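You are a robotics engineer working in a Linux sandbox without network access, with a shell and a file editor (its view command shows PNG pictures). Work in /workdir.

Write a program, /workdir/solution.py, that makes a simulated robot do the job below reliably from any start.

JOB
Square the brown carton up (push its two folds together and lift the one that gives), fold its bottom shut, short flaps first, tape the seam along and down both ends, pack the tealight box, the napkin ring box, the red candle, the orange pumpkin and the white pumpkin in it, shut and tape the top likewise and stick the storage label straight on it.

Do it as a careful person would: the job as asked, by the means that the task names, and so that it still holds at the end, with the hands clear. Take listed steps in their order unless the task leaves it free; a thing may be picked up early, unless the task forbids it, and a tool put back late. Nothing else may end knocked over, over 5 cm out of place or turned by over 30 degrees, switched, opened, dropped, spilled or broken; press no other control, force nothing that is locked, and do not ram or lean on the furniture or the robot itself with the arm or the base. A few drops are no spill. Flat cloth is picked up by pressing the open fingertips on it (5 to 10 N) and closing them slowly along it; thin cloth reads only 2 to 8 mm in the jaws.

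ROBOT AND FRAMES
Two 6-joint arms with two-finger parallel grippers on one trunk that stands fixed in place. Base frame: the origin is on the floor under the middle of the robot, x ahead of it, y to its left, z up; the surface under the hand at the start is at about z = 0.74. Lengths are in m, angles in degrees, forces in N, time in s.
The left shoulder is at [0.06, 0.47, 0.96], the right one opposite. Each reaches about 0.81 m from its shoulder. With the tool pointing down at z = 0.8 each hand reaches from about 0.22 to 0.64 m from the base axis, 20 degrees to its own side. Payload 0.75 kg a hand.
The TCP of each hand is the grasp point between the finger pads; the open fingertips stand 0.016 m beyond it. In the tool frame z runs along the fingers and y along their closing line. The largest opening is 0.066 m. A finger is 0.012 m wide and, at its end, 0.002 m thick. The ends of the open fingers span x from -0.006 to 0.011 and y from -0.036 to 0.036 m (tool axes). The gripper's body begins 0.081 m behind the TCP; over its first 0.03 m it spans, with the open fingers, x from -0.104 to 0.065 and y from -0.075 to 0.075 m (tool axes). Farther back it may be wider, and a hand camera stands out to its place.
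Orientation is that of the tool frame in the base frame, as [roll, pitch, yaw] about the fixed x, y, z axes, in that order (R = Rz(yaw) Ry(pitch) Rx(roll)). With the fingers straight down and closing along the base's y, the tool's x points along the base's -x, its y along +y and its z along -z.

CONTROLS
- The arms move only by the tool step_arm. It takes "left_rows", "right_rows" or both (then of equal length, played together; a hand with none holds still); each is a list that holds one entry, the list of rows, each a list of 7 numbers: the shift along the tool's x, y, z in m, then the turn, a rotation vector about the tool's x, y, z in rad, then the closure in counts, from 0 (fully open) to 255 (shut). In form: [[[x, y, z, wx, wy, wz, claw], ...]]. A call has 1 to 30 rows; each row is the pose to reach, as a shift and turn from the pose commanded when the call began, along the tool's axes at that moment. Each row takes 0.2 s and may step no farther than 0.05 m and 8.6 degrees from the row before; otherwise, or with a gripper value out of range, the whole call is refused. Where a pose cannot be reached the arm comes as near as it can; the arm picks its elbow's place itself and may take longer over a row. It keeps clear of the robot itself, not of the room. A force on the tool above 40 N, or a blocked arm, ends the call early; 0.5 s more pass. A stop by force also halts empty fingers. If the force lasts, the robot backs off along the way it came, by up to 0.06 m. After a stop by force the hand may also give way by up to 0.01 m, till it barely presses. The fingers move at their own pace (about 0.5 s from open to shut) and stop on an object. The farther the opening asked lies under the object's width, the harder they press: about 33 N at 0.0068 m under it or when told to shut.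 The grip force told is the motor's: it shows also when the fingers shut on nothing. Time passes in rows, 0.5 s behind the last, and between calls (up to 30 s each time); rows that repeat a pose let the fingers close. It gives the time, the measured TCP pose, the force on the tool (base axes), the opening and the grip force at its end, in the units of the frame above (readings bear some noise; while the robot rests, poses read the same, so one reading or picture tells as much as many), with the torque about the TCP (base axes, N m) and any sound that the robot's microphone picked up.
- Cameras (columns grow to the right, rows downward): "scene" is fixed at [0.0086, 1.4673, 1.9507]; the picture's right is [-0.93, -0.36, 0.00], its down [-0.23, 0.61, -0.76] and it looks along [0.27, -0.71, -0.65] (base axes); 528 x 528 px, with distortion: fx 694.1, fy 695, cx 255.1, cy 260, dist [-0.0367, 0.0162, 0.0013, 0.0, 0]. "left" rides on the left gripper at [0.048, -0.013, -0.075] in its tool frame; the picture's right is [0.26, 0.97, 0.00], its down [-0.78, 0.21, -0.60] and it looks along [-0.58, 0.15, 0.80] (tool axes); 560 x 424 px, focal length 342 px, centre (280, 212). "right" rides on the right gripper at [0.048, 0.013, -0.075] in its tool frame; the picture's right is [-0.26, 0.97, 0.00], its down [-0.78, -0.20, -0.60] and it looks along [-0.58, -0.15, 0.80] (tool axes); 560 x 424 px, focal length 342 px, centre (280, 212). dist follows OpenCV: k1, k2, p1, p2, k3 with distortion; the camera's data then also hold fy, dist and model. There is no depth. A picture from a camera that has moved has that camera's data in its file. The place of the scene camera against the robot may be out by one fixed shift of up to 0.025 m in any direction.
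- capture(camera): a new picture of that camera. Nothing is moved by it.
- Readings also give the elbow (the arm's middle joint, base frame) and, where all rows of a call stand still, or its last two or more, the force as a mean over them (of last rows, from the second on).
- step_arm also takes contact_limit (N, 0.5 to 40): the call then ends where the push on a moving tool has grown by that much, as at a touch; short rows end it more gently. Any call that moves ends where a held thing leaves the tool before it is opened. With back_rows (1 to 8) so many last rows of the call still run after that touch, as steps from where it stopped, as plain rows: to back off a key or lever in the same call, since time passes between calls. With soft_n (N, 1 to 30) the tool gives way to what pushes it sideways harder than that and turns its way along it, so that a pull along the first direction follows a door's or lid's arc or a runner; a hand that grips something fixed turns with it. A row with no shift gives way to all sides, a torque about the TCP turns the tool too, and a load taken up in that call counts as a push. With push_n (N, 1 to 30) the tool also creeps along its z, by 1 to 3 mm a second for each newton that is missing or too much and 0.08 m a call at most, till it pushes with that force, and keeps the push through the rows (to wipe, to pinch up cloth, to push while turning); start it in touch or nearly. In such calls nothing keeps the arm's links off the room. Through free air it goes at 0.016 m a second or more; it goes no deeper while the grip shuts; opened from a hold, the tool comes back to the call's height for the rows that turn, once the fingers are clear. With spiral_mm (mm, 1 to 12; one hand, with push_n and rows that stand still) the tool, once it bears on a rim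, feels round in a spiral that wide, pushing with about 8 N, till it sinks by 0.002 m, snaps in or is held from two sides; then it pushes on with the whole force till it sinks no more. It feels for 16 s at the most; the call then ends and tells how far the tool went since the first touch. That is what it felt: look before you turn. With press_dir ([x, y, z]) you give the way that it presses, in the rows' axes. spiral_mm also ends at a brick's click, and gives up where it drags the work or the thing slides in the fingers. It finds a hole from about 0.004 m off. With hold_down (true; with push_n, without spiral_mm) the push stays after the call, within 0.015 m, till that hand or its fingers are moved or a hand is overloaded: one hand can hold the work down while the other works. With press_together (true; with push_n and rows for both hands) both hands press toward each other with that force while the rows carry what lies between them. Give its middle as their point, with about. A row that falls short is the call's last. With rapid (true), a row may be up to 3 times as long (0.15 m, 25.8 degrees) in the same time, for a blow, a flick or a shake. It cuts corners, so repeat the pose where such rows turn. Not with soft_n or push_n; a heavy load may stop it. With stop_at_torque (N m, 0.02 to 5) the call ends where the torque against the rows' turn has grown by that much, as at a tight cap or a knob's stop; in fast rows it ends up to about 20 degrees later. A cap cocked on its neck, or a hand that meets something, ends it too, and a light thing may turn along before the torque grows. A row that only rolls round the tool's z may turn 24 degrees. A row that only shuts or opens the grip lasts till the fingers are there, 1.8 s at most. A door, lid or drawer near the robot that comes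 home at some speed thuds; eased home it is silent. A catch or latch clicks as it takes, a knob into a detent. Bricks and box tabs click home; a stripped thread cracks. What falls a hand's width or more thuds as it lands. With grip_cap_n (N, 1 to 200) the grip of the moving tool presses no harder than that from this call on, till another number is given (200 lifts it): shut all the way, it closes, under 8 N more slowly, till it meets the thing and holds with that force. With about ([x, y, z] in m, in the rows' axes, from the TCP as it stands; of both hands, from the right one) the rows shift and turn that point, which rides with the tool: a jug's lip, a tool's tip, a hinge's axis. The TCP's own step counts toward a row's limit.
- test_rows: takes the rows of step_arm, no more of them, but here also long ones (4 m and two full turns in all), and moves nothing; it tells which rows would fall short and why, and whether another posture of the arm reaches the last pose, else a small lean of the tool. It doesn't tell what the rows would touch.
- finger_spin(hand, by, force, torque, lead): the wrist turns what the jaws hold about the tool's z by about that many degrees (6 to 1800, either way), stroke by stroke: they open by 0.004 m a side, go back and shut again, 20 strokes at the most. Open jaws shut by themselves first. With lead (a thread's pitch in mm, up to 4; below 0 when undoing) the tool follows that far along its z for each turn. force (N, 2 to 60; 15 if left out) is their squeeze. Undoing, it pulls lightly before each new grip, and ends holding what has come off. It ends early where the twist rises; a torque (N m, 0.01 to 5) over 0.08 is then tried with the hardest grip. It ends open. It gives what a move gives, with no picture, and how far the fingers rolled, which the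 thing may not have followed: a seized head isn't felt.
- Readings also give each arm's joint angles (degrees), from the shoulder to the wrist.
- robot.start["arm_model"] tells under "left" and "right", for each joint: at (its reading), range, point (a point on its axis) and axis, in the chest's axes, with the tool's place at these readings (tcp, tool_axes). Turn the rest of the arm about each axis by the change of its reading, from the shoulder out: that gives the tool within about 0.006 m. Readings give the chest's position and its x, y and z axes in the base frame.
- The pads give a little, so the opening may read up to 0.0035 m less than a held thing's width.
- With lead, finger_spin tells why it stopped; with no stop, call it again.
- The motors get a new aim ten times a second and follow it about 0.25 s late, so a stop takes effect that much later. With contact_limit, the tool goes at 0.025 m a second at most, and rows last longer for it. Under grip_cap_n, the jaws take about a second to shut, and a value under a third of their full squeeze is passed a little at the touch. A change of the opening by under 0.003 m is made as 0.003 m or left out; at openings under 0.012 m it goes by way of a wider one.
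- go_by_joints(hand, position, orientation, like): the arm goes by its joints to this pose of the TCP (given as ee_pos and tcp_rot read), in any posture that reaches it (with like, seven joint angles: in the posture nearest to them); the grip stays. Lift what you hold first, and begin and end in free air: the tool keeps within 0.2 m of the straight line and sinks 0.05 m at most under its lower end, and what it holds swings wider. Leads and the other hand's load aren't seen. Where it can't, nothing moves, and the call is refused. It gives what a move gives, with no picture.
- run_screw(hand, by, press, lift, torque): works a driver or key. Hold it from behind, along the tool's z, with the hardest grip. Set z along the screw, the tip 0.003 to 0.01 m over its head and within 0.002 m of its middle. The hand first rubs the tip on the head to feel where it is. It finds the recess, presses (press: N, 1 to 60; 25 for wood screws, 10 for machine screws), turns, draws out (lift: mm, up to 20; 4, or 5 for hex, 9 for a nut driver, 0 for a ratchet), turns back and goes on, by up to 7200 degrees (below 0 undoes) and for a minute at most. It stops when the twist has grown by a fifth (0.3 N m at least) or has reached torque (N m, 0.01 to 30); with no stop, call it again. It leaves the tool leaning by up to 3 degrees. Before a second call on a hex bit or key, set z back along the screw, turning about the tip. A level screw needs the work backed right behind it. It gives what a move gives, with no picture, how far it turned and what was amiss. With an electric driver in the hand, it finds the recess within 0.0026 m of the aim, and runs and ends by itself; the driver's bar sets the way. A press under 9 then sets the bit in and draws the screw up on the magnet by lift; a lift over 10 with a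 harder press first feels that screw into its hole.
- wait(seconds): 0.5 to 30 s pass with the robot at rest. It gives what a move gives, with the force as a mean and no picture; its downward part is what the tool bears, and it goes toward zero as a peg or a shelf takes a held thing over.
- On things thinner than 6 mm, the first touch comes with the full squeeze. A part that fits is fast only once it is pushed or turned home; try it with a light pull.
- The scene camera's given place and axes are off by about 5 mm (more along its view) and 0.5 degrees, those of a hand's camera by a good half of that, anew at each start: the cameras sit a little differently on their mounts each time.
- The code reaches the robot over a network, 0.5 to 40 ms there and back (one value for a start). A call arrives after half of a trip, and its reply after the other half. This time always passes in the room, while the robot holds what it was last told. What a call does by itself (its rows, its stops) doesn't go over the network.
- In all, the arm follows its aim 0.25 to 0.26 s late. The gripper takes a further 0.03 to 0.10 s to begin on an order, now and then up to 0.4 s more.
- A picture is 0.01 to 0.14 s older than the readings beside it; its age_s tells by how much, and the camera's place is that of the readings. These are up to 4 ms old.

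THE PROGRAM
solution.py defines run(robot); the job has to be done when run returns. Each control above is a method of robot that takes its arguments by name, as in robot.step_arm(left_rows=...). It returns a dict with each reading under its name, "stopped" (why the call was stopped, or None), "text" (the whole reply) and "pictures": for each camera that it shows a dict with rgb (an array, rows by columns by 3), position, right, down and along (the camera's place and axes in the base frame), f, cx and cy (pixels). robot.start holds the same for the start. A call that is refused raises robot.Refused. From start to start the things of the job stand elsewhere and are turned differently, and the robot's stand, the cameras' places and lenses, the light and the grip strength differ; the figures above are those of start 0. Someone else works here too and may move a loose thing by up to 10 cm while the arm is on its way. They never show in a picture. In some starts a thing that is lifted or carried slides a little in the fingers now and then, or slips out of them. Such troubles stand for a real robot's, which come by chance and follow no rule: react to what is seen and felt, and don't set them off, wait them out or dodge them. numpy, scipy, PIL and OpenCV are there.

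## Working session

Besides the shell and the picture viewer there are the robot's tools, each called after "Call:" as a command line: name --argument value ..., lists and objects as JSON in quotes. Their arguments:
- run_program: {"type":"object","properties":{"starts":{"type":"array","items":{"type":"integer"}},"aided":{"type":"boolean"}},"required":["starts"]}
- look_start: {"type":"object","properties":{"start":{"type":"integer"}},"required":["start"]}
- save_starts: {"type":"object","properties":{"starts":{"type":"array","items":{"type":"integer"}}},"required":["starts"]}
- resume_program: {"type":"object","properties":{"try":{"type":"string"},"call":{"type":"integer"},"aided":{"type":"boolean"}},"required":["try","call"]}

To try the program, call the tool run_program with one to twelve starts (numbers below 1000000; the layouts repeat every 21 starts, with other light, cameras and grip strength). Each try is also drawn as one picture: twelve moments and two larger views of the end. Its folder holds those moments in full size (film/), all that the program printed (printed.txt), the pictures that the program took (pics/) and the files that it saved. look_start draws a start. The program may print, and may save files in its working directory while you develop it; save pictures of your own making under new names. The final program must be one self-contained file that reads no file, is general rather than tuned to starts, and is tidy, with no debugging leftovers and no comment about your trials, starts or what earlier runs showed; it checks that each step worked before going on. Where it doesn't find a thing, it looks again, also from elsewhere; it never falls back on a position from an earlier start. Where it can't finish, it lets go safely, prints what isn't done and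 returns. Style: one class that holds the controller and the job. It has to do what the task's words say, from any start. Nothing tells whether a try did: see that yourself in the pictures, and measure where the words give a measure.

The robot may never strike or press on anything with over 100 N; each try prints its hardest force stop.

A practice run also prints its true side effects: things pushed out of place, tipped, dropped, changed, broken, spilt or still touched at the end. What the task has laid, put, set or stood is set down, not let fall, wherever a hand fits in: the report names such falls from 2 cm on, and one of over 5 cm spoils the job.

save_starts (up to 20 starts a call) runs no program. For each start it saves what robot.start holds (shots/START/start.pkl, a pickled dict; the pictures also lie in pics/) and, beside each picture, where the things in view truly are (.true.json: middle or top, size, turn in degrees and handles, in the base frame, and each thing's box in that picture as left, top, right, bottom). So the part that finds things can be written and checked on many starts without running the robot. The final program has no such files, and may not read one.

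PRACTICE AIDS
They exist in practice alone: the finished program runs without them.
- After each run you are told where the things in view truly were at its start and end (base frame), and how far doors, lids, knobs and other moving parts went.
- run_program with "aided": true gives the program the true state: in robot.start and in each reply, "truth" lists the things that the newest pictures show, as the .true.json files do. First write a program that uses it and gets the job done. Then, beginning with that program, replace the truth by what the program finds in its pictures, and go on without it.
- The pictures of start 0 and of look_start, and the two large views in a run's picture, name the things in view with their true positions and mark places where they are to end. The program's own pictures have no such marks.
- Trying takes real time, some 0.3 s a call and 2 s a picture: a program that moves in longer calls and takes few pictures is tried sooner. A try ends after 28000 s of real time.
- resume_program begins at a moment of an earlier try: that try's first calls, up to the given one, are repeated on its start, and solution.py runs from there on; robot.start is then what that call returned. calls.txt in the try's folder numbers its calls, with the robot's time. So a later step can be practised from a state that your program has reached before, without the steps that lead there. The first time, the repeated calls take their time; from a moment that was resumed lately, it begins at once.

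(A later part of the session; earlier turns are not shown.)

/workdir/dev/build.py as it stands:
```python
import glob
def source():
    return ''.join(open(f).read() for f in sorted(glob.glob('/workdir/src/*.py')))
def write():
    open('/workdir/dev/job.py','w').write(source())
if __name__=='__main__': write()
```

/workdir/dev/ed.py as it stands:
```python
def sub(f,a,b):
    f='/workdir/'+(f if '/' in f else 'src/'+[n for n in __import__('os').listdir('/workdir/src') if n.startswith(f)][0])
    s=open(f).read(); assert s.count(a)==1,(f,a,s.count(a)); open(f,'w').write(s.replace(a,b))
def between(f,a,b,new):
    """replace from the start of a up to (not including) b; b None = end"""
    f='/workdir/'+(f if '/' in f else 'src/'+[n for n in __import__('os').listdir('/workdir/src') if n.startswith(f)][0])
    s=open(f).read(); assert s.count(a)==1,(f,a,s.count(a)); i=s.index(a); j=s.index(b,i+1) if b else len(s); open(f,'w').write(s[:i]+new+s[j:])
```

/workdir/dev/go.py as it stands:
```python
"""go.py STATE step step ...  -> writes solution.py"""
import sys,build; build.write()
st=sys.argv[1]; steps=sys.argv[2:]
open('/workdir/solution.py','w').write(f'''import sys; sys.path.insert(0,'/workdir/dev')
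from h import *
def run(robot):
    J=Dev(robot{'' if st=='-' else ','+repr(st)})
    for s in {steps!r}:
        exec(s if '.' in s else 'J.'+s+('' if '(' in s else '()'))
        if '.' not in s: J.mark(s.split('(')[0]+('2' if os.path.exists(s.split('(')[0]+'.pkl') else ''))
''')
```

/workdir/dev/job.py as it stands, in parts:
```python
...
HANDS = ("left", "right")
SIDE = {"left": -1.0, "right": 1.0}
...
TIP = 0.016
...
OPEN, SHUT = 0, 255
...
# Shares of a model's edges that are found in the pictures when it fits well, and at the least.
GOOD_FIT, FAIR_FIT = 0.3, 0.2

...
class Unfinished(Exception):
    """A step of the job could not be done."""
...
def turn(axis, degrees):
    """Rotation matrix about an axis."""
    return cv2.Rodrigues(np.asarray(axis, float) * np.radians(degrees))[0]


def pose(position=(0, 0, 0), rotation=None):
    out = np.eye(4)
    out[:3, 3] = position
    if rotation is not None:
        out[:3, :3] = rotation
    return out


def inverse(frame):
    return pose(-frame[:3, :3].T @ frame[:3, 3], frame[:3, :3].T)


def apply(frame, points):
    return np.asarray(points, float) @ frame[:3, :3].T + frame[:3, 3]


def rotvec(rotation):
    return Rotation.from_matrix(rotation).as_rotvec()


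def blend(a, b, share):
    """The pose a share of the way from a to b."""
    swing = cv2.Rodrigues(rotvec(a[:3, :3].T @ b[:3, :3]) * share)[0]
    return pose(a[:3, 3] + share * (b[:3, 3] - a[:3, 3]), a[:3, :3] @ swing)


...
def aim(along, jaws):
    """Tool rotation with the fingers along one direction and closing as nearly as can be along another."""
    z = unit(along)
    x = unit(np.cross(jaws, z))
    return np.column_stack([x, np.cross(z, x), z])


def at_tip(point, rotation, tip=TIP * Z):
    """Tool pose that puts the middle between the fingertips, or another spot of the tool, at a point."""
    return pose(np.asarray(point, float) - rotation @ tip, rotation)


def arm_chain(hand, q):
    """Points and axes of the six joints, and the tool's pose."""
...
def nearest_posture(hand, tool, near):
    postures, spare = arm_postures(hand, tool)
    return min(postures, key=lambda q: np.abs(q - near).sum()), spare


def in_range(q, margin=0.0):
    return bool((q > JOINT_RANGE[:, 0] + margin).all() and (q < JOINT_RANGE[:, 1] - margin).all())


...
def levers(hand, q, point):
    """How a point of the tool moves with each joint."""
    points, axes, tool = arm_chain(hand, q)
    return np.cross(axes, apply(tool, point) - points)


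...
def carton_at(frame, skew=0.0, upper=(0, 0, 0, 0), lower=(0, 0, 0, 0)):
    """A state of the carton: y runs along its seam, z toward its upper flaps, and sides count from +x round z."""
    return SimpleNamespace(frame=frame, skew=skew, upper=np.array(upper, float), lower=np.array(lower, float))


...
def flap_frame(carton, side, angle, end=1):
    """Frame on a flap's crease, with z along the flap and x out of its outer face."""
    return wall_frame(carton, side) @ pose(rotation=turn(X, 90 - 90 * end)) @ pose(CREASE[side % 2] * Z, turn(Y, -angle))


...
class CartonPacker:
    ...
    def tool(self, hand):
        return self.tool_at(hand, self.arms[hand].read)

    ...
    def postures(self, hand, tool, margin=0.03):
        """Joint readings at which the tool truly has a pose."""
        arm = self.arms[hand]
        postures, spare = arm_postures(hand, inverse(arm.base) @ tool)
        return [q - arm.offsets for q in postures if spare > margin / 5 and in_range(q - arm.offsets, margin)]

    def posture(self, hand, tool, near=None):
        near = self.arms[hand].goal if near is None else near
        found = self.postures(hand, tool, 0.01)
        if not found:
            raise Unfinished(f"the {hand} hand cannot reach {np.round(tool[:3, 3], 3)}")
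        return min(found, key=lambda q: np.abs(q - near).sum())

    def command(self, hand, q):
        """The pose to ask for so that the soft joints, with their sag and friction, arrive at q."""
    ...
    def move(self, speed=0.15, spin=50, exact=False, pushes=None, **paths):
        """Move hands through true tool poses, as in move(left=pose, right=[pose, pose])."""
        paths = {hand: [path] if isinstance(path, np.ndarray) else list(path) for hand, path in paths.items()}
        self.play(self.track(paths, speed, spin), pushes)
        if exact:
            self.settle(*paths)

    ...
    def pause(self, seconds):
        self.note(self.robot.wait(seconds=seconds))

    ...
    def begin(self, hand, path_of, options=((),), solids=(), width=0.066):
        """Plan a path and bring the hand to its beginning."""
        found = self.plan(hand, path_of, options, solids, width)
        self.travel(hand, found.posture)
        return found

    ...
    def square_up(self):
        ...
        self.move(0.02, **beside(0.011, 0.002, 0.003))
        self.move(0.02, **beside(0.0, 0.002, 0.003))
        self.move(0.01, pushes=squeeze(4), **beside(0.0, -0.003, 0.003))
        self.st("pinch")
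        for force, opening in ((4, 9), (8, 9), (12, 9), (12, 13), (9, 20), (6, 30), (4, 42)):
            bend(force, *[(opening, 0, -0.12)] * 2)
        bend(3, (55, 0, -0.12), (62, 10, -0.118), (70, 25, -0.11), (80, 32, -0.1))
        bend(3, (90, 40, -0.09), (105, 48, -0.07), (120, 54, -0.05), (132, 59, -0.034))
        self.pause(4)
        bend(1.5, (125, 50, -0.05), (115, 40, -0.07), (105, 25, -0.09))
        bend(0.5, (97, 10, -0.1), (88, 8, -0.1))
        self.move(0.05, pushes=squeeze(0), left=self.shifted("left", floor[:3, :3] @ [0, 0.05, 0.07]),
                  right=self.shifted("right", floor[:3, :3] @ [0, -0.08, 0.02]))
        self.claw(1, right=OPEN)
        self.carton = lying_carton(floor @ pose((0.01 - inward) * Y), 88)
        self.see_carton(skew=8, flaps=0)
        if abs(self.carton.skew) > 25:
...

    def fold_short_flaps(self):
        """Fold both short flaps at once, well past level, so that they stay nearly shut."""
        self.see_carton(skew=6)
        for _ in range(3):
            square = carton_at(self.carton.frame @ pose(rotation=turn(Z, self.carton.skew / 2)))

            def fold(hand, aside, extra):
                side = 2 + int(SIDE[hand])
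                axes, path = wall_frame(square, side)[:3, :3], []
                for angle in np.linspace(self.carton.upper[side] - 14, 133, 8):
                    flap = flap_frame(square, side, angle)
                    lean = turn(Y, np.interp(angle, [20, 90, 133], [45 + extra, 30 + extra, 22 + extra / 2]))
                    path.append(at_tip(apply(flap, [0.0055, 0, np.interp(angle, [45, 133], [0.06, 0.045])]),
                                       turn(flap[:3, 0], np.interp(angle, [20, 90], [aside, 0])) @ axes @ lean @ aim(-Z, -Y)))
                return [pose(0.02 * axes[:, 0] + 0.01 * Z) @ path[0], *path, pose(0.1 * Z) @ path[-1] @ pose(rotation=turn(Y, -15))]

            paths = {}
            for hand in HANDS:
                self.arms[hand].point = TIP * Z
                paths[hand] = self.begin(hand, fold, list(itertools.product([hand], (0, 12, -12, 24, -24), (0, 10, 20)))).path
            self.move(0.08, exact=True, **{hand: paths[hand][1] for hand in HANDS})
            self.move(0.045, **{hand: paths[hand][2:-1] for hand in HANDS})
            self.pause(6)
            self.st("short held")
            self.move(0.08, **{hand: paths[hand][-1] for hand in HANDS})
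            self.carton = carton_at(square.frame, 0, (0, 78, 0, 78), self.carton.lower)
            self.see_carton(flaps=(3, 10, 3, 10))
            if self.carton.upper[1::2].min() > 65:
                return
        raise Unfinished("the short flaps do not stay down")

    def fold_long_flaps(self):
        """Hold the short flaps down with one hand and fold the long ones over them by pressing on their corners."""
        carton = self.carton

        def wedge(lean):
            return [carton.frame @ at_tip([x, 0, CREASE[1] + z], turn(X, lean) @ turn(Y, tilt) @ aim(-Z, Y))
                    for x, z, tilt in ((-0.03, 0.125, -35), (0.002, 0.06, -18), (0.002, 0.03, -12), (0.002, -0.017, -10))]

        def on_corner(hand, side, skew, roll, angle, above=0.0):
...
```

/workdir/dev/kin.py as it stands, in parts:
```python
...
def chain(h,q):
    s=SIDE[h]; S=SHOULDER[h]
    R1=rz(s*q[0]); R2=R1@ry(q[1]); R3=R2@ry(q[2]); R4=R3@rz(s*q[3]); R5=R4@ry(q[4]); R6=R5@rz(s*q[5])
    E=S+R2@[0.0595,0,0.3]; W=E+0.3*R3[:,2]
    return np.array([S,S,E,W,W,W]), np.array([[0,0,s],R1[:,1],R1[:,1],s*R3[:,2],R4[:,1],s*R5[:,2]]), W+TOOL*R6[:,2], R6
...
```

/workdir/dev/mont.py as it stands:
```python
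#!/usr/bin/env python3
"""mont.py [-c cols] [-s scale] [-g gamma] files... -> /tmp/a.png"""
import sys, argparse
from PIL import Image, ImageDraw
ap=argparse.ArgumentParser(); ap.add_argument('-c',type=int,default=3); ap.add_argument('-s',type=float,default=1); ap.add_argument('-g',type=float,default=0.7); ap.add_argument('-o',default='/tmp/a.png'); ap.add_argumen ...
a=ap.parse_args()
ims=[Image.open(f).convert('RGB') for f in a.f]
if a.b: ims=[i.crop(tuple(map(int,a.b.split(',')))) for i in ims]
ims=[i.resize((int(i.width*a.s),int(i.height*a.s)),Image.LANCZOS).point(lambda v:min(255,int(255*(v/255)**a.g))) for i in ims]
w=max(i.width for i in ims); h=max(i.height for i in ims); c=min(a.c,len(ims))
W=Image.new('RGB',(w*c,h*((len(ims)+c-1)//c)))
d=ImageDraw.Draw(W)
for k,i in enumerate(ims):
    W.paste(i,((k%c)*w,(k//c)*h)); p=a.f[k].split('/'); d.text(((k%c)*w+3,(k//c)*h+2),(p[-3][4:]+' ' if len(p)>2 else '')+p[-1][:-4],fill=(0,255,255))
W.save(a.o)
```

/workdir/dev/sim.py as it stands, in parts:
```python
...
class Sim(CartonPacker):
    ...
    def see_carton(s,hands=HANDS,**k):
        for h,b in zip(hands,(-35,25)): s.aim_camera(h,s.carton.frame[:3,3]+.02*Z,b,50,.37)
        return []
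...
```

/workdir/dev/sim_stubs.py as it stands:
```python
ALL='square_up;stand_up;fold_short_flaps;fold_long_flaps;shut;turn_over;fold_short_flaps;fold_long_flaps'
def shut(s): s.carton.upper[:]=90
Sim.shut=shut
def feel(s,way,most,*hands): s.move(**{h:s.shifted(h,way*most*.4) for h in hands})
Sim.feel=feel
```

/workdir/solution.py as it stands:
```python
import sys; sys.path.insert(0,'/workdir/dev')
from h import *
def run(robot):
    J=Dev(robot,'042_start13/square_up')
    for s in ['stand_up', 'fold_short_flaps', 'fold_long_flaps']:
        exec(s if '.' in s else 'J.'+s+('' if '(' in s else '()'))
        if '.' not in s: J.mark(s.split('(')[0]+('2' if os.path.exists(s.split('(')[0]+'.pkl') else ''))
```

```bash
cd /workdir; for r in 024 025; do tail -n +4 runs/${r}_start5/solution.py; cut -c1-170 runs/${r}_start5/printed.txt; done; python3 dev/mont.py -c 4 -s 1 -b 60,100,330,370 $(ls runs/047_start13/film/* | sed -n 4,11p)
```

```text
    J=Dev(robot,'023_start5/U')
    for h in HANDS: J.arms[h].point=TIP*Z
    B=J.box=pose([0.4425,-0.054,TABLE+0.141],turn(Z,1.5))
    def sf(h,a,r,t,up=0):
        a=np.radians(a); p=np.array([0,-0.122+r*np.sin(a)-0.006*np.cos(a),0.052+r*np.cos(a)+0.005*np.sin(a)+up])
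        return B@pose(rotation=turn(Z,0 if h=='right' else 180))@at_tip(p,turn(X,t)@aim(-Z,-X))
    J.move(left=J.shifted('left',[0,0.03,0.1]),right=J.shifted('right',[-0.05,-0.06,0.1]))
    q={h:J.posture(h,sf(h,-50,0.08,45),np.radians([30,10,100,0,60,0])) for h in HANDS}; print([np.degrees(J.arms[h].goal) for h in HANDS],[np.degrees(v) for v in q.values()])
    J.swing(**q); J.look('left'); J.look('right')
    for a,r,t in ((-10,0.06,45),(20,0.06,45),(45,0.06,40),(70,0.055,35),(90,0.05,30),(110,0.05,25),(130,0.045,22)):
        if not J.move(**{h:sf(h,a,r,t) for h in HANDS},speed=0.04): break
        J.st(a)
    J.snap()
    J.move(**{h:sf(h,90,0.03,25,0.11) for h in HANDS},speed=0.08); J.st('off'); J.look('left'); J.look('right')
    J.mark('short')
    J.note(J.robot.wait(seconds=10)); J.st()
resumed 88 96.2 96.2
[array([ 31.2266,  13.4081, 135.7661, 126.0874,  69.9934, -63.441 ]), array([  0.4673,  45.4587,  74.6085,  81.4589, 100.4263,  58.6058])] [array([ 27.0459,  14.8156,  94
[93 104s] -10 rw=100.2 C(357 -69 881 y-93 t90) |l e-1,0,0 F0.1,-0.1,-3 w65.9 |r e1,-1,0 F-1.3,-1.6,4 w65.9
[94 105s] 20 lbf=9.2 rbf=8.6 rw=96.0 C(357 -60 881 y-95 t90) |l e6,6,1 F-0.4,2.2,1 w65.9 |r e5,-7,0 F-0.5,-2.5,4 w65.9
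[95 106s] 45 bbf=-0.8 fbf=-0.9 lbf=27.9 rbf=28.3 rw=96.0 C(357 -60 881 y-95 t90) |l e12,12,3 F0.6,2.8,5 w65.9 |r e11,-13,2 F-1.2,-4.8,5 w65.9
[96 108s] 70 bbf=-3.8 btf=-1.1 fbf=-4.5 ftf=2.0 lbf=50.2 rbf=53.7 rw=95.6 C(354 -59 881 y-95 t90) |l e9,6,11 F-1.2,3.7,12 w65.8 |r e8,-6,9 F-2.0,-4.2,12 w65.9
[97 109s] 90 bbf=-1.7 btf=-1.3 fbf=-2.4 ftf=4.8 lbf=72.9 rbf=75.8 rw=92.6 C(349 -58 881 y-95 t90) |l e1,-3,12 F-2.2,2.8,15 w65.8 |r e6,0,12 F-1.4,-2.3,17 w65.9
[98 110s] 110 bbf=-1.3 fbf=-1.5 ftf=5.0 lbf=98.6 rbf=92.1 rw=92.1 C(349 -57 881 y-94 t90) |l e0,-6,8 F-1.5,1.4,13 w65.9 |r e7,0,16 F-1.7,-2.9,23 w65.9
[99 111s] 130 fbf=-1.5 ftf=3.9 lbf=122.5 rbf=98.4 rw=92.1 C(350 -57 881 y-94 t90) |l e-4,-7,6 F-1.6,0.8,13 w65.9 |r e8,7,26 F-3.0,-3.0,28 w65.9
[101 113s] off fbf=-1.5 ftf=1.9 lbf=62.5 rbf=49.6 rw=92.1 C(348 -56 881 y-95 t90) |l e-2,1,1 F2.5,-3.3,-7 w65.9 |r e0,2,0 F1.8,2.1,-7 w65.9
[104 114s] MARK short
[105 125s]  fbf=-1.5 lbf=62.5 rbf=49.6 rw=92.1 C(348 -56 881 y-95 t90) |l e-2,0,2 F2.0,-2.9,-7 w65.9 |r e0,2,0 F1.7,2.0,-7 w65.9
    J=Dev(robot,'024_start5/short')
    B=true_box(J)
    def sf(h,a,r,t,up=0):
        a=np.radians(a); p=np.array([0,-0.122+r*np.sin(a)-0.006*np.cos(a),0.052+r*np.cos(a)+0.005*np.sin(a)+up])
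        return B@pose(rotation=turn(Z,0 if h=='right' else 180))@at_tip(p,turn(X,t)@aim(-Z,-X))
    for hold in (0.5,5,25):
        for a,r,t in ((50,0.06,25),(80,0.06,22),(100,0.055,22),(120,0.05,22),(138,0.045,18)):
            if not J.move(**{h:sf(h,a,r,t) for h in HANDS},speed=0.05): break
            if hold==5 or a==138: J.st(a)
        J.note(J.robot.wait(seconds=hold)); J.st('held')
        J.move(**{h:sf(h,90,0.03,22,0.07) for h in HANDS},speed=0.08); J.st('off')
    J.mark('short')
    J.note(J.robot.wait(seconds=20)); J.st()
resumed 104 114.1 114.1
[109 121s] 138 fbf=-1.5 lbf=130.0 rbf=134.1 rw=91.3 C(346 -54 881 y-95 t90) |l e-6,-8,5 F-1.0,-0.2,12 w65.9 |r e-2,8,5 F-2.0,-0.6,20 w65.9
[110 122s] held fbf=-1.5 lbf=130.4 rbf=134.6 rw=91.3 C(346 -54 881 y-95 t90) |l e-6,-8,5 F-1.2,0.1,12 w65.9 |r e-2,8,5 F-1.9,-0.5,18 w65.9
[111 124s] off fbf=-1.4 lbf=70.4 rbf=72.3 rw=90.2 C(348 -54 881 y-95 t90) |l e-1,1,-2 F3.1,-3.9,-9 w65.9 |r e0,0,0 F2.0,2.0,-7 w65.9
[112 125s] 50 fbf=-1.4 lbf=70.4 rbf=72.3 rw=90.2 C(348 -54 881 y-95 t90) |l e-1,-1,2 F1.0,-1.4,-7 w65.9 |r e1,-1,2 F-0.5,-0.9,1 w65.9
[113 126s] 80 fbf=-1.4 lbf=72.8 rbf=75.5 rw=90.2 C(348 -54 881 y-95 t90) |l e1,1,2 F-1.2,2.0,7 w65.9 |r e1,0,2 F-1.4,-1.7,6 w65.9
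[114 127s] 100 fbf=-1.4 lbf=92.0 rbf=97.6 rw=89.9 C(348 -53 881 y-95 t90) |l e-1,-2,6 F-0.3,-0.1,-1 w65.9 |r e-1,3,3 F-1.3,-0.6,5 w65.9
[115 128s] 120 fbf=-1.4 lbf=112.8 rbf=118.5 rw=89.6 C(345 -53 881 y-95 t90) |l e-5,-6,6 F-0.8,-0.5,3 w65.9 |r e-2,5,3 F-1.0,0.5,1 w65.9
[116 129s] 138 fbf=-1.4 lbf=129.1 rbf=135.8 rw=89.6 C(345 -53 881 y-95 t90) |l e-6,-8,6 F-0.3,-1.2,7 w65.9 |r e-3,7,3 F-1.9,-0.5,17 w65.9
[117 135s] held fbf=-1.4 lbf=129.5 rbf=136.5 rw=89.6 C(345 -53 881 y-95 t90) |l e-6,-8,6 F0.2,-1.8,5 w65.9 |r e-3,6,3 F-1.7,-0.3,15 w65.9
[118 137s] off fbf=-1.4 lbf=77.1 rbf=81.7 rw=89.3 C(346 -52 881 y-95 t90) |l e-1,0,0 F1.4,-1.8,-4 w65.9 |r e0,1,0 F1.2,1.5,-8 w65.9
[123 142s] 138 fbf=-1.4 lbf=131.1 rbf=137.1 rw=89.3 C(345 -51 881 y-95 t90) |l e-5,-7,4 F0.2,-1.7,7 w65.9 |r e-2,6,4 F-1.0,0.2,13 w65.9
[124 168s] held fbf=-1.4 lbf=131.3 rbf=138.3 rw=89.3 C(345 -51 881 y-95 t90) |l e-5,-7,4 F0.6,-2.2,3 w65.9 |r e-3,6,2 F-0.8,0.4,11 w65.9
[125 170s] off fbf=-1.4 lbf=79.7 rbf=84.2 rw=89.2 C(346 -50 881 y-95 t90) |l e-1,-1,-1 F1.0,-1.7,-5 w65.9 |r e1,0,1 F1.1,1.1,-7 w65.9
[126 171s] MARK short
[127 192s]  fbf=-1.4 lbf=79.7 rbf=84.2 rw=89.2 C(346 -50 881 y-95 t90) |l e-1,-1,0 F0.9,-1.5,-4 w65.9 |r e1,0,1 F1.0,1.1,-7 w65.9
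```

View /tmp/a.png

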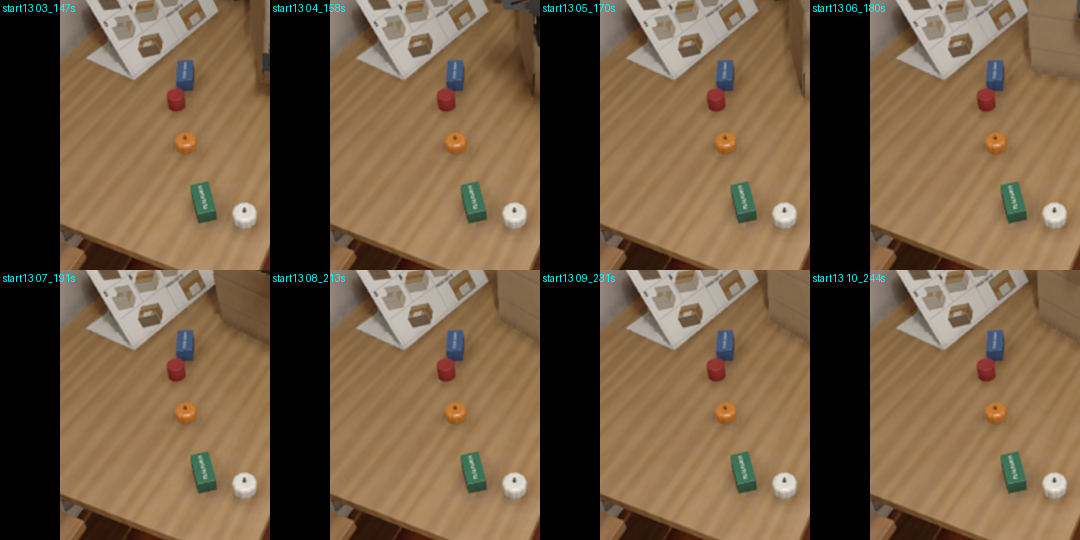

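```bash
cd /workdir && python3 - <<'EOF'
import sys; sys.path.insert(0,'dev')
from ed import *
sub('40','self.pause(4)','self.pause(7)')
sub('00','GOOD_FIT, FAIR_FIT = 0.3, 0.2','GOOD_FIT, FAIR_FIT = 0.4, 0.35')
between('40','    def fold_short_flaps','    def fold_long_flaps','''    def fold_short_flaps(self):
        """Fold both short flaps at once, well past level, so that they stay nearly shut."""
        self.see_carton(skew=6)
        square = carton_at(self.carton.frame @ pose(rotation=turn(Z, self.carton.skew / 2)))
        first = self.carton.upper[1::2].min()
        angles = [first - 12, *np.linspace(first, 133, 7)]

        def flap(hand, angle):
            return flap_frame(square, 2 + int(SIDE[hand]), angle)

        def fold(hand, flattest):
            path = [at_tip(apply(flap(hand, angle), [np.interp(angle, [60, 110], [0.003, 0.0055]), 0, np.interp(angle, [60, 133], [0.06, 0.045])]),
                           flap(hand, 0)[:3, :3] @ turn(Y, np.interp(angle, [95 - flattest, 60, 90, 133], [flattest, 35, 30, 22])) @ aim(-Z, -Y))
                    for angle in angles]
            return [path[0] @ pose(-0.015 * Z), *path, pose(0.1 * Z) @ path[-1] @ pose(rotation=turn(Y, -15))]

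        paths = {}
        for hand in HANDS:
            self.arms[hand].point, self.arms[hand].claw = TIP * Z, OPEN
            paths[hand] = self.begin(hand, fold, [(hand, 82), (hand, 76)]).path
        self.move(0.08, exact=True, **{hand: paths[hand][1] for hand in HANDS})
        for stage, angle in enumerate(angles[1:], 2):
            self.move(0.045, pushes={hand: -min((angle - first) / 9, 4) * flap(hand, angle)[:3, 0] for hand in HANDS},
                      **{hand: paths[hand][stage] for hand in HANDS})
            self.st(f"short {angle:.0f}")
        self.pause(6)
        self.move(0.08, pushes={hand: 0 * Z for hand in HANDS}, **{hand: paths[hand][-1] for hand in HANDS})
        self.carton = carton_at(square.frame, 0, (0, 78, 0, 78), self.carton.lower)
        self.see_carton(flaps=(3, 10, 3, 10))
        if self.carton.upper[1::2].min() < 65:
            raise Unfinished("the short flaps do not stay down")

''')
EOF
python3 dev/build.py; OMP_NUM_THREADS=1 python3 dev/sim.py -v 13 | grep -v '^  ' | tail -8;  python3 dev/go.py 047_start13/stand_up fold_short_flaps fold_long_flaps
```

```text
## stand_up
work place 0.38 -0.02 30 0.0
plan left clamp ('left', (0.02, 0), 9, -90) 35
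plan right clamp ('right', (0.02, 0), 9, 0) 27
## fold_short_flaps
Traceback (most recent call last):
job.Unfinished: the left hand has no reach for its fold
13 FAIL fold_short_flaps: the left hand has no reach for its fold t=84 calls=40 cpu=3 {'wp': '0.38,-0.02,30'}
```

Call:
resume_program --try "047_start13" --call 96 --aided true

```text
start 13: the program crashed; ended at 165 s after 6 calls; force stops 0; side effects: none; picture: runs/048_start13/film.png
truly, at the start (base frame, m): brown carton middle [0.391, 0.14, 0.742], turned -94.0 degrees; tealight box middle [0.391, 0.502, 0.758], turned -53.0 degrees; brown carton inside top [0.342, 0.143, 0.828], turned -94.0 degrees; napkin ring box middle [0.628, 0.128, 0.76], turned 115.0 degrees; red candle middle [0.603, 0.229, 0.761], turned -4.0 degrees; orange pumpkin middle [0.509, 0.358, 0.762], turned 2.0 degrees; white pumpkin middle [0.293, 0.501, 0.762], turned -118.0 degrees; storage label middle [0.649, -0.373, 0.815], turned -125.0 degrees; brown carton back wall middle [0.379, -0.03, 0.752], turned to 178.0 degrees (shut 90.0, open 0.0); brown carton back bottom flap middle [0.281, -0.023, 0.752], turned to 0.0 degrees (shut 90.0, open 0.0); brown carton back top flap middle [0.478, -0.037, 0.752], turned to 0.0 degrees (shut 90.0, open 0.0); brown carton front bottom flap middle [0.293, 0.147, 0.742], turned to 0.0 degrees (shut 90.0, open 0.0); brown carton left wall middle [0.394, 0.175, 0.749], turned to 2.0 degrees (shut 90.0, open 0.0); brown carton left bottom flap middle [0.299, 0.181, 0.749], turned to 0.0 degrees (shut 90.0, open 0.0); brown carton front top flap middle [0.49, 0.133, 0.742], turned to 0.0 degrees (shut 90.0, open 0.0); brown carton left top flap middle [0.488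, 0.168, 0.749], turned to 0.0 degrees (shut 90.0, open 0.0)
truly, at the end (base frame, m): brown carton middle [0.3, -0.058, 0.881], turned -59.0 degrees; tealight box middle [0.391, 0.502, 0.758], turned -53.0 degrees; brown carton inside top [0.375, -0.014, 0.931], turned -59.0 degrees; napkin ring box middle [0.628, 0.128, 0.76], turned 115.0 degrees; red candle middle [0.603, 0.229, 0.761], turned -4.0 degrees; orange pumpkin middle [0.509, 0.358, 0.762], turned 2.0 degrees; white pumpkin middle [0.293, 0.501, 0.762], turned -118.0 degrees; storage label middle [0.649, -0.373, 0.815], turned -125.0 degrees; brown carton left bottom flap middle [0.319, 0.08, 0.976], turned to 0.0 degrees (shut 90.0, open 0.0); brown carton right bottom flap middle [0.442, -0.13, 0.976], turned to -0.0 degrees (shut 90.0, open 0.0); brown carton front bottom flap middle [0.3, -0.058, 0.98], turned to 0.0 degrees (shut 90.0, open 0.0); brown carton back bottom flap middle [0.46, 0.009, 0.98], turned to 0.1 degrees (shut 90.0, open 0.0); brown carton left wall middle [0.319, 0.08, 0.881], turned to 82.0 degrees (shut 90.0, open 0.0); brown carton right wall middle [0.442, -0.13, 0.881], turned to 82.0 degrees (shut 90.0, open 0.0); brown carton back wall middle [0.46, 0.009, 0.881], turned to 98.0 degrees (shut 90.0, open 0.0); brown carton right top flap middle [0.442, -0.13, 0.787], turned to 0.0 degrees (shut 90.0, open 0.0)
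truly, parts that move: brown carton back wall turns from 90 (shut) to 0 (open) degrees: 178 at the start, 96.7 to 178 on the way, 98 at the end; brown carton back bottom flap turns from 90 (shut) to 0 (open) degrees: 0 at the start, 0 to 0.1 on the way, 0.1 at the end; brown carton back top flap turns from 90 (shut) to 0 (open) degrees: 0 at the start, 0 to 0.6 on the way, 0.6 at the end; brown carton front bottom flap turns from 90 (shut) to 0 (open) degrees: 0 at the start, 0 to 0 on the way, 0 at the end; brown carton left wall turns from 90 (shut) to 0 (open) degrees: 2 at the start, 2 to 83.3 on the way, 82 at the end; brown carton left bottom flap turns from 90 (shut) to 0 (open) degrees: 0 at the start, 0 to 0 on the way, 0 at the end; brown carton front top flap turns from 90 (shut) to 0 (open) degrees: 0 at the start, 0 to 0.5 on the way, 0.5 at the end; brown carton left top flap turns from 90 (shut) to 0 (open) degrees: 0 at the start, 0 to 0 on the way, 0 at the end
resumed 96 153.3 153.3
[102 165s] carton q0.52 err [-1.  3.  0.] y-0.0 skew -7.8 [-1.  1. -1.  0.]
[102 165s]  rw=82.0 C(300 -58 881 y-59 t90)
Traceback (most recent call last):
  File "solution.py", line 6, in run
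    exec(s if '.' in s else 'J.'+s+('' if '(' in s else '()'))
    ~~~~^^^^^^^^^^^^^^^^^^^^^^^^^^^^^^^^^^^^^^^^^^^^^^^^^^^^^^
  File "<string>", line 1, in <module>
  File "/workdir/dev/job.py", line 1240, in fold_short_flaps
    paths[hand] = self.begin(hand, fold, [(hand, 82), (hand, 76)]).path
                  ~~~~~~~~~~^^^^^^^^^^^^^^^^^^^^^^^^^^^^^^^^^^^^^^
  File "/workdir/dev/job.py", line 677, in begin
    found = self.plan(hand, path_of, options, solids, width)
  File "/workdir/dev/job.py", line 671, in plan
    raise Unfinished(f"the {hand} hand has no {'room' if found else 'reach'} for its {path_of.__name__}")
job.Unfinished: the left hand has no reach for its fold
```

```bash
cd /workdir && python3 - <<'EOF'
import sys; sys.path.insert(0,'dev')
from ed import *
between('10','    def posture(self, hand, tool, near=None):','    def command(','''    def posture(self, hand, tool, near, margin=0.01):
        """Joint readings, close to given ones, at which the tool has a pose.

        Where the wrist is nearly straight the tool may lean a little aside, so that the forearm need not spin round.
        """
        arm = self.arms[hand]
        wanted = inverse(arm.base) @ tool
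        q, spare = nearest_posture(hand, wanted, near + arm.offsets)
        play = np.arcsin(min(1, np.interp(abs(q[4]), [0.2, 0.42], [0.15, 0]) / (abs(q[4]) + 1e-6)))
        if play:
            q += np.clip((near + arm.offsets - q)[3], -play, play) * np.array([0, 0, 0, 1, 0, -1])
            for _ in range(4):
                _, axes, now = arm_chain(hand, q)
                miss = np.r_[apply(wanted, arm.point) - apply(now, arm.point), 0.01 * rotvec(wanted[:3, :3] @ now[:3, :3].T)]
                slopes = np.hstack([levers(hand, q, arm.point), 0.01 * axes]).T * [1, 1, 1, 0, 1, 1]
                q += np.linalg.lstsq(slopes, miss, rcond=None)[0]
        if spare < margin / 5 or not in_range(q - arm.offsets, margin):
            raise Unfinished(f"the {hand} hand cannot reach {np.round(tool[:3, 3], 3)}")
        return q - arm.offsets

''')
between('15','                found = [q for q in self.postures(hand, blend','        return chain','''                try:
                    chain.append(self.posture(hand, blend(start, end, step / steps), chain[-1], 0.03))
                except Unfinished:
                    return None
                if np.abs(chain[-1] - chain[-2]).max() > 0.9:
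                    return None
''')
EOF
python3 dev/build.py; OMP_NUM_THREADS=1 python3 dev/sim.py -v 13 | grep -v '^  ' | tail -12; OMP_NUM_THREADS=1 python3 dev/sim.py | cut -c1-100
```

```text
plan right wedge (0,) 50
plan left press ('left', 0, 0, 1.0) 50
plan right press ('right', 2, 0, -1.0) 50
## shut
## turn_over
work place 0.38 -0.02 30 0.0
plan left clamp ('left', (-0.02, 0), 9, -15) 19
plan right clamp ('right', (-0.02, 0), 9, 60) 15
work place 0.38 -0.02 30 0.0
Traceback (most recent call last):
job.Unfinished: the left hand has no room for its clamp
13 FAIL turn_over: the left hand has no room for its clamp t=203 calls=96 cpu=7 {'wp': '0.38,-0.02,30'}
5 FAIL turn_over: the left hand has no room for its clamp t=217 calls=105 cpu=9 {'wp': '0.39,-0.04,3
0 FAIL turn_over: the left hand has no room for its clamp t=203 calls=96 cpu=8 {'wp': '0.40,-0.02,30
2 FAIL turn_over: the left hand has no room for its clamp t=224 calls=107 cpu=10 {'wp': '0.41,-0.04,
4 FAIL turn_over: the left hand has no room for its clamp t=197 calls=95 cpu=7 {'wp': '0.38,-0.02,30
7 FAIL turn_over: the left hand has no room for its clamp t=218 calls=106 cpu=10 {'wp': '0.40,-0.02,
8 FAIL turn_over: the left hand has no room for its clamp t=216 calls=105 cpu=11 {'slide': -1, 'wp':
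9 FAIL turn_over: the left hand has no room for its clamp t=200 calls=97 cpu=8 {'wp': '0.40,-0.02,30
13 FAIL turn_over: the left hand has no room for its clamp t=203 calls=96 cpu=8 {'wp': '0.38,-0.02,3
16 FAIL turn_over: the left hand has no room for its clamp t=207 calls=96 cpu=10 {'wp': '0.35,0.06,3
18 FAIL turn_over: the left hand has no room for its clamp t=206 calls=97 cpu=8 {'wp': '0.39,-0.03,3
20 FAIL turn_over: the left hand has no room for its clamp t=210 calls=98 cpu=8 {'wp': '0.39,-0.02,3
```

```bash
cd /workdir && wc -l src/*.py dev/*.py
```

```text
   237 src/00_head.py
   365 src/10_ctrl.py
   117 src/15_plan.py
   111 src/20_calib.py
   195 src/30_see.py
   301 src/40_carton.py
    12 src/90_job.py
    81 dev/ba0.py
    45 dev/ba1.py
     6 dev/build.py
    67 dev/design_survey.py
    35 dev/dry.py
     7 dev/ed.py
    15 dev/geo.py
    11 dev/go.py
    75 dev/h.py
  1338 dev/job.py
    36 dev/kin.py
    27 dev/layouts.py
    15 dev/mont.py
    56 dev/sim.py
     5 dev/sim_stubs.py
     6 dev/t_spot.py
    36 dev/views.py
    33 dev/x_long.py
    34 dev/x_stand.py
  3266 total
```

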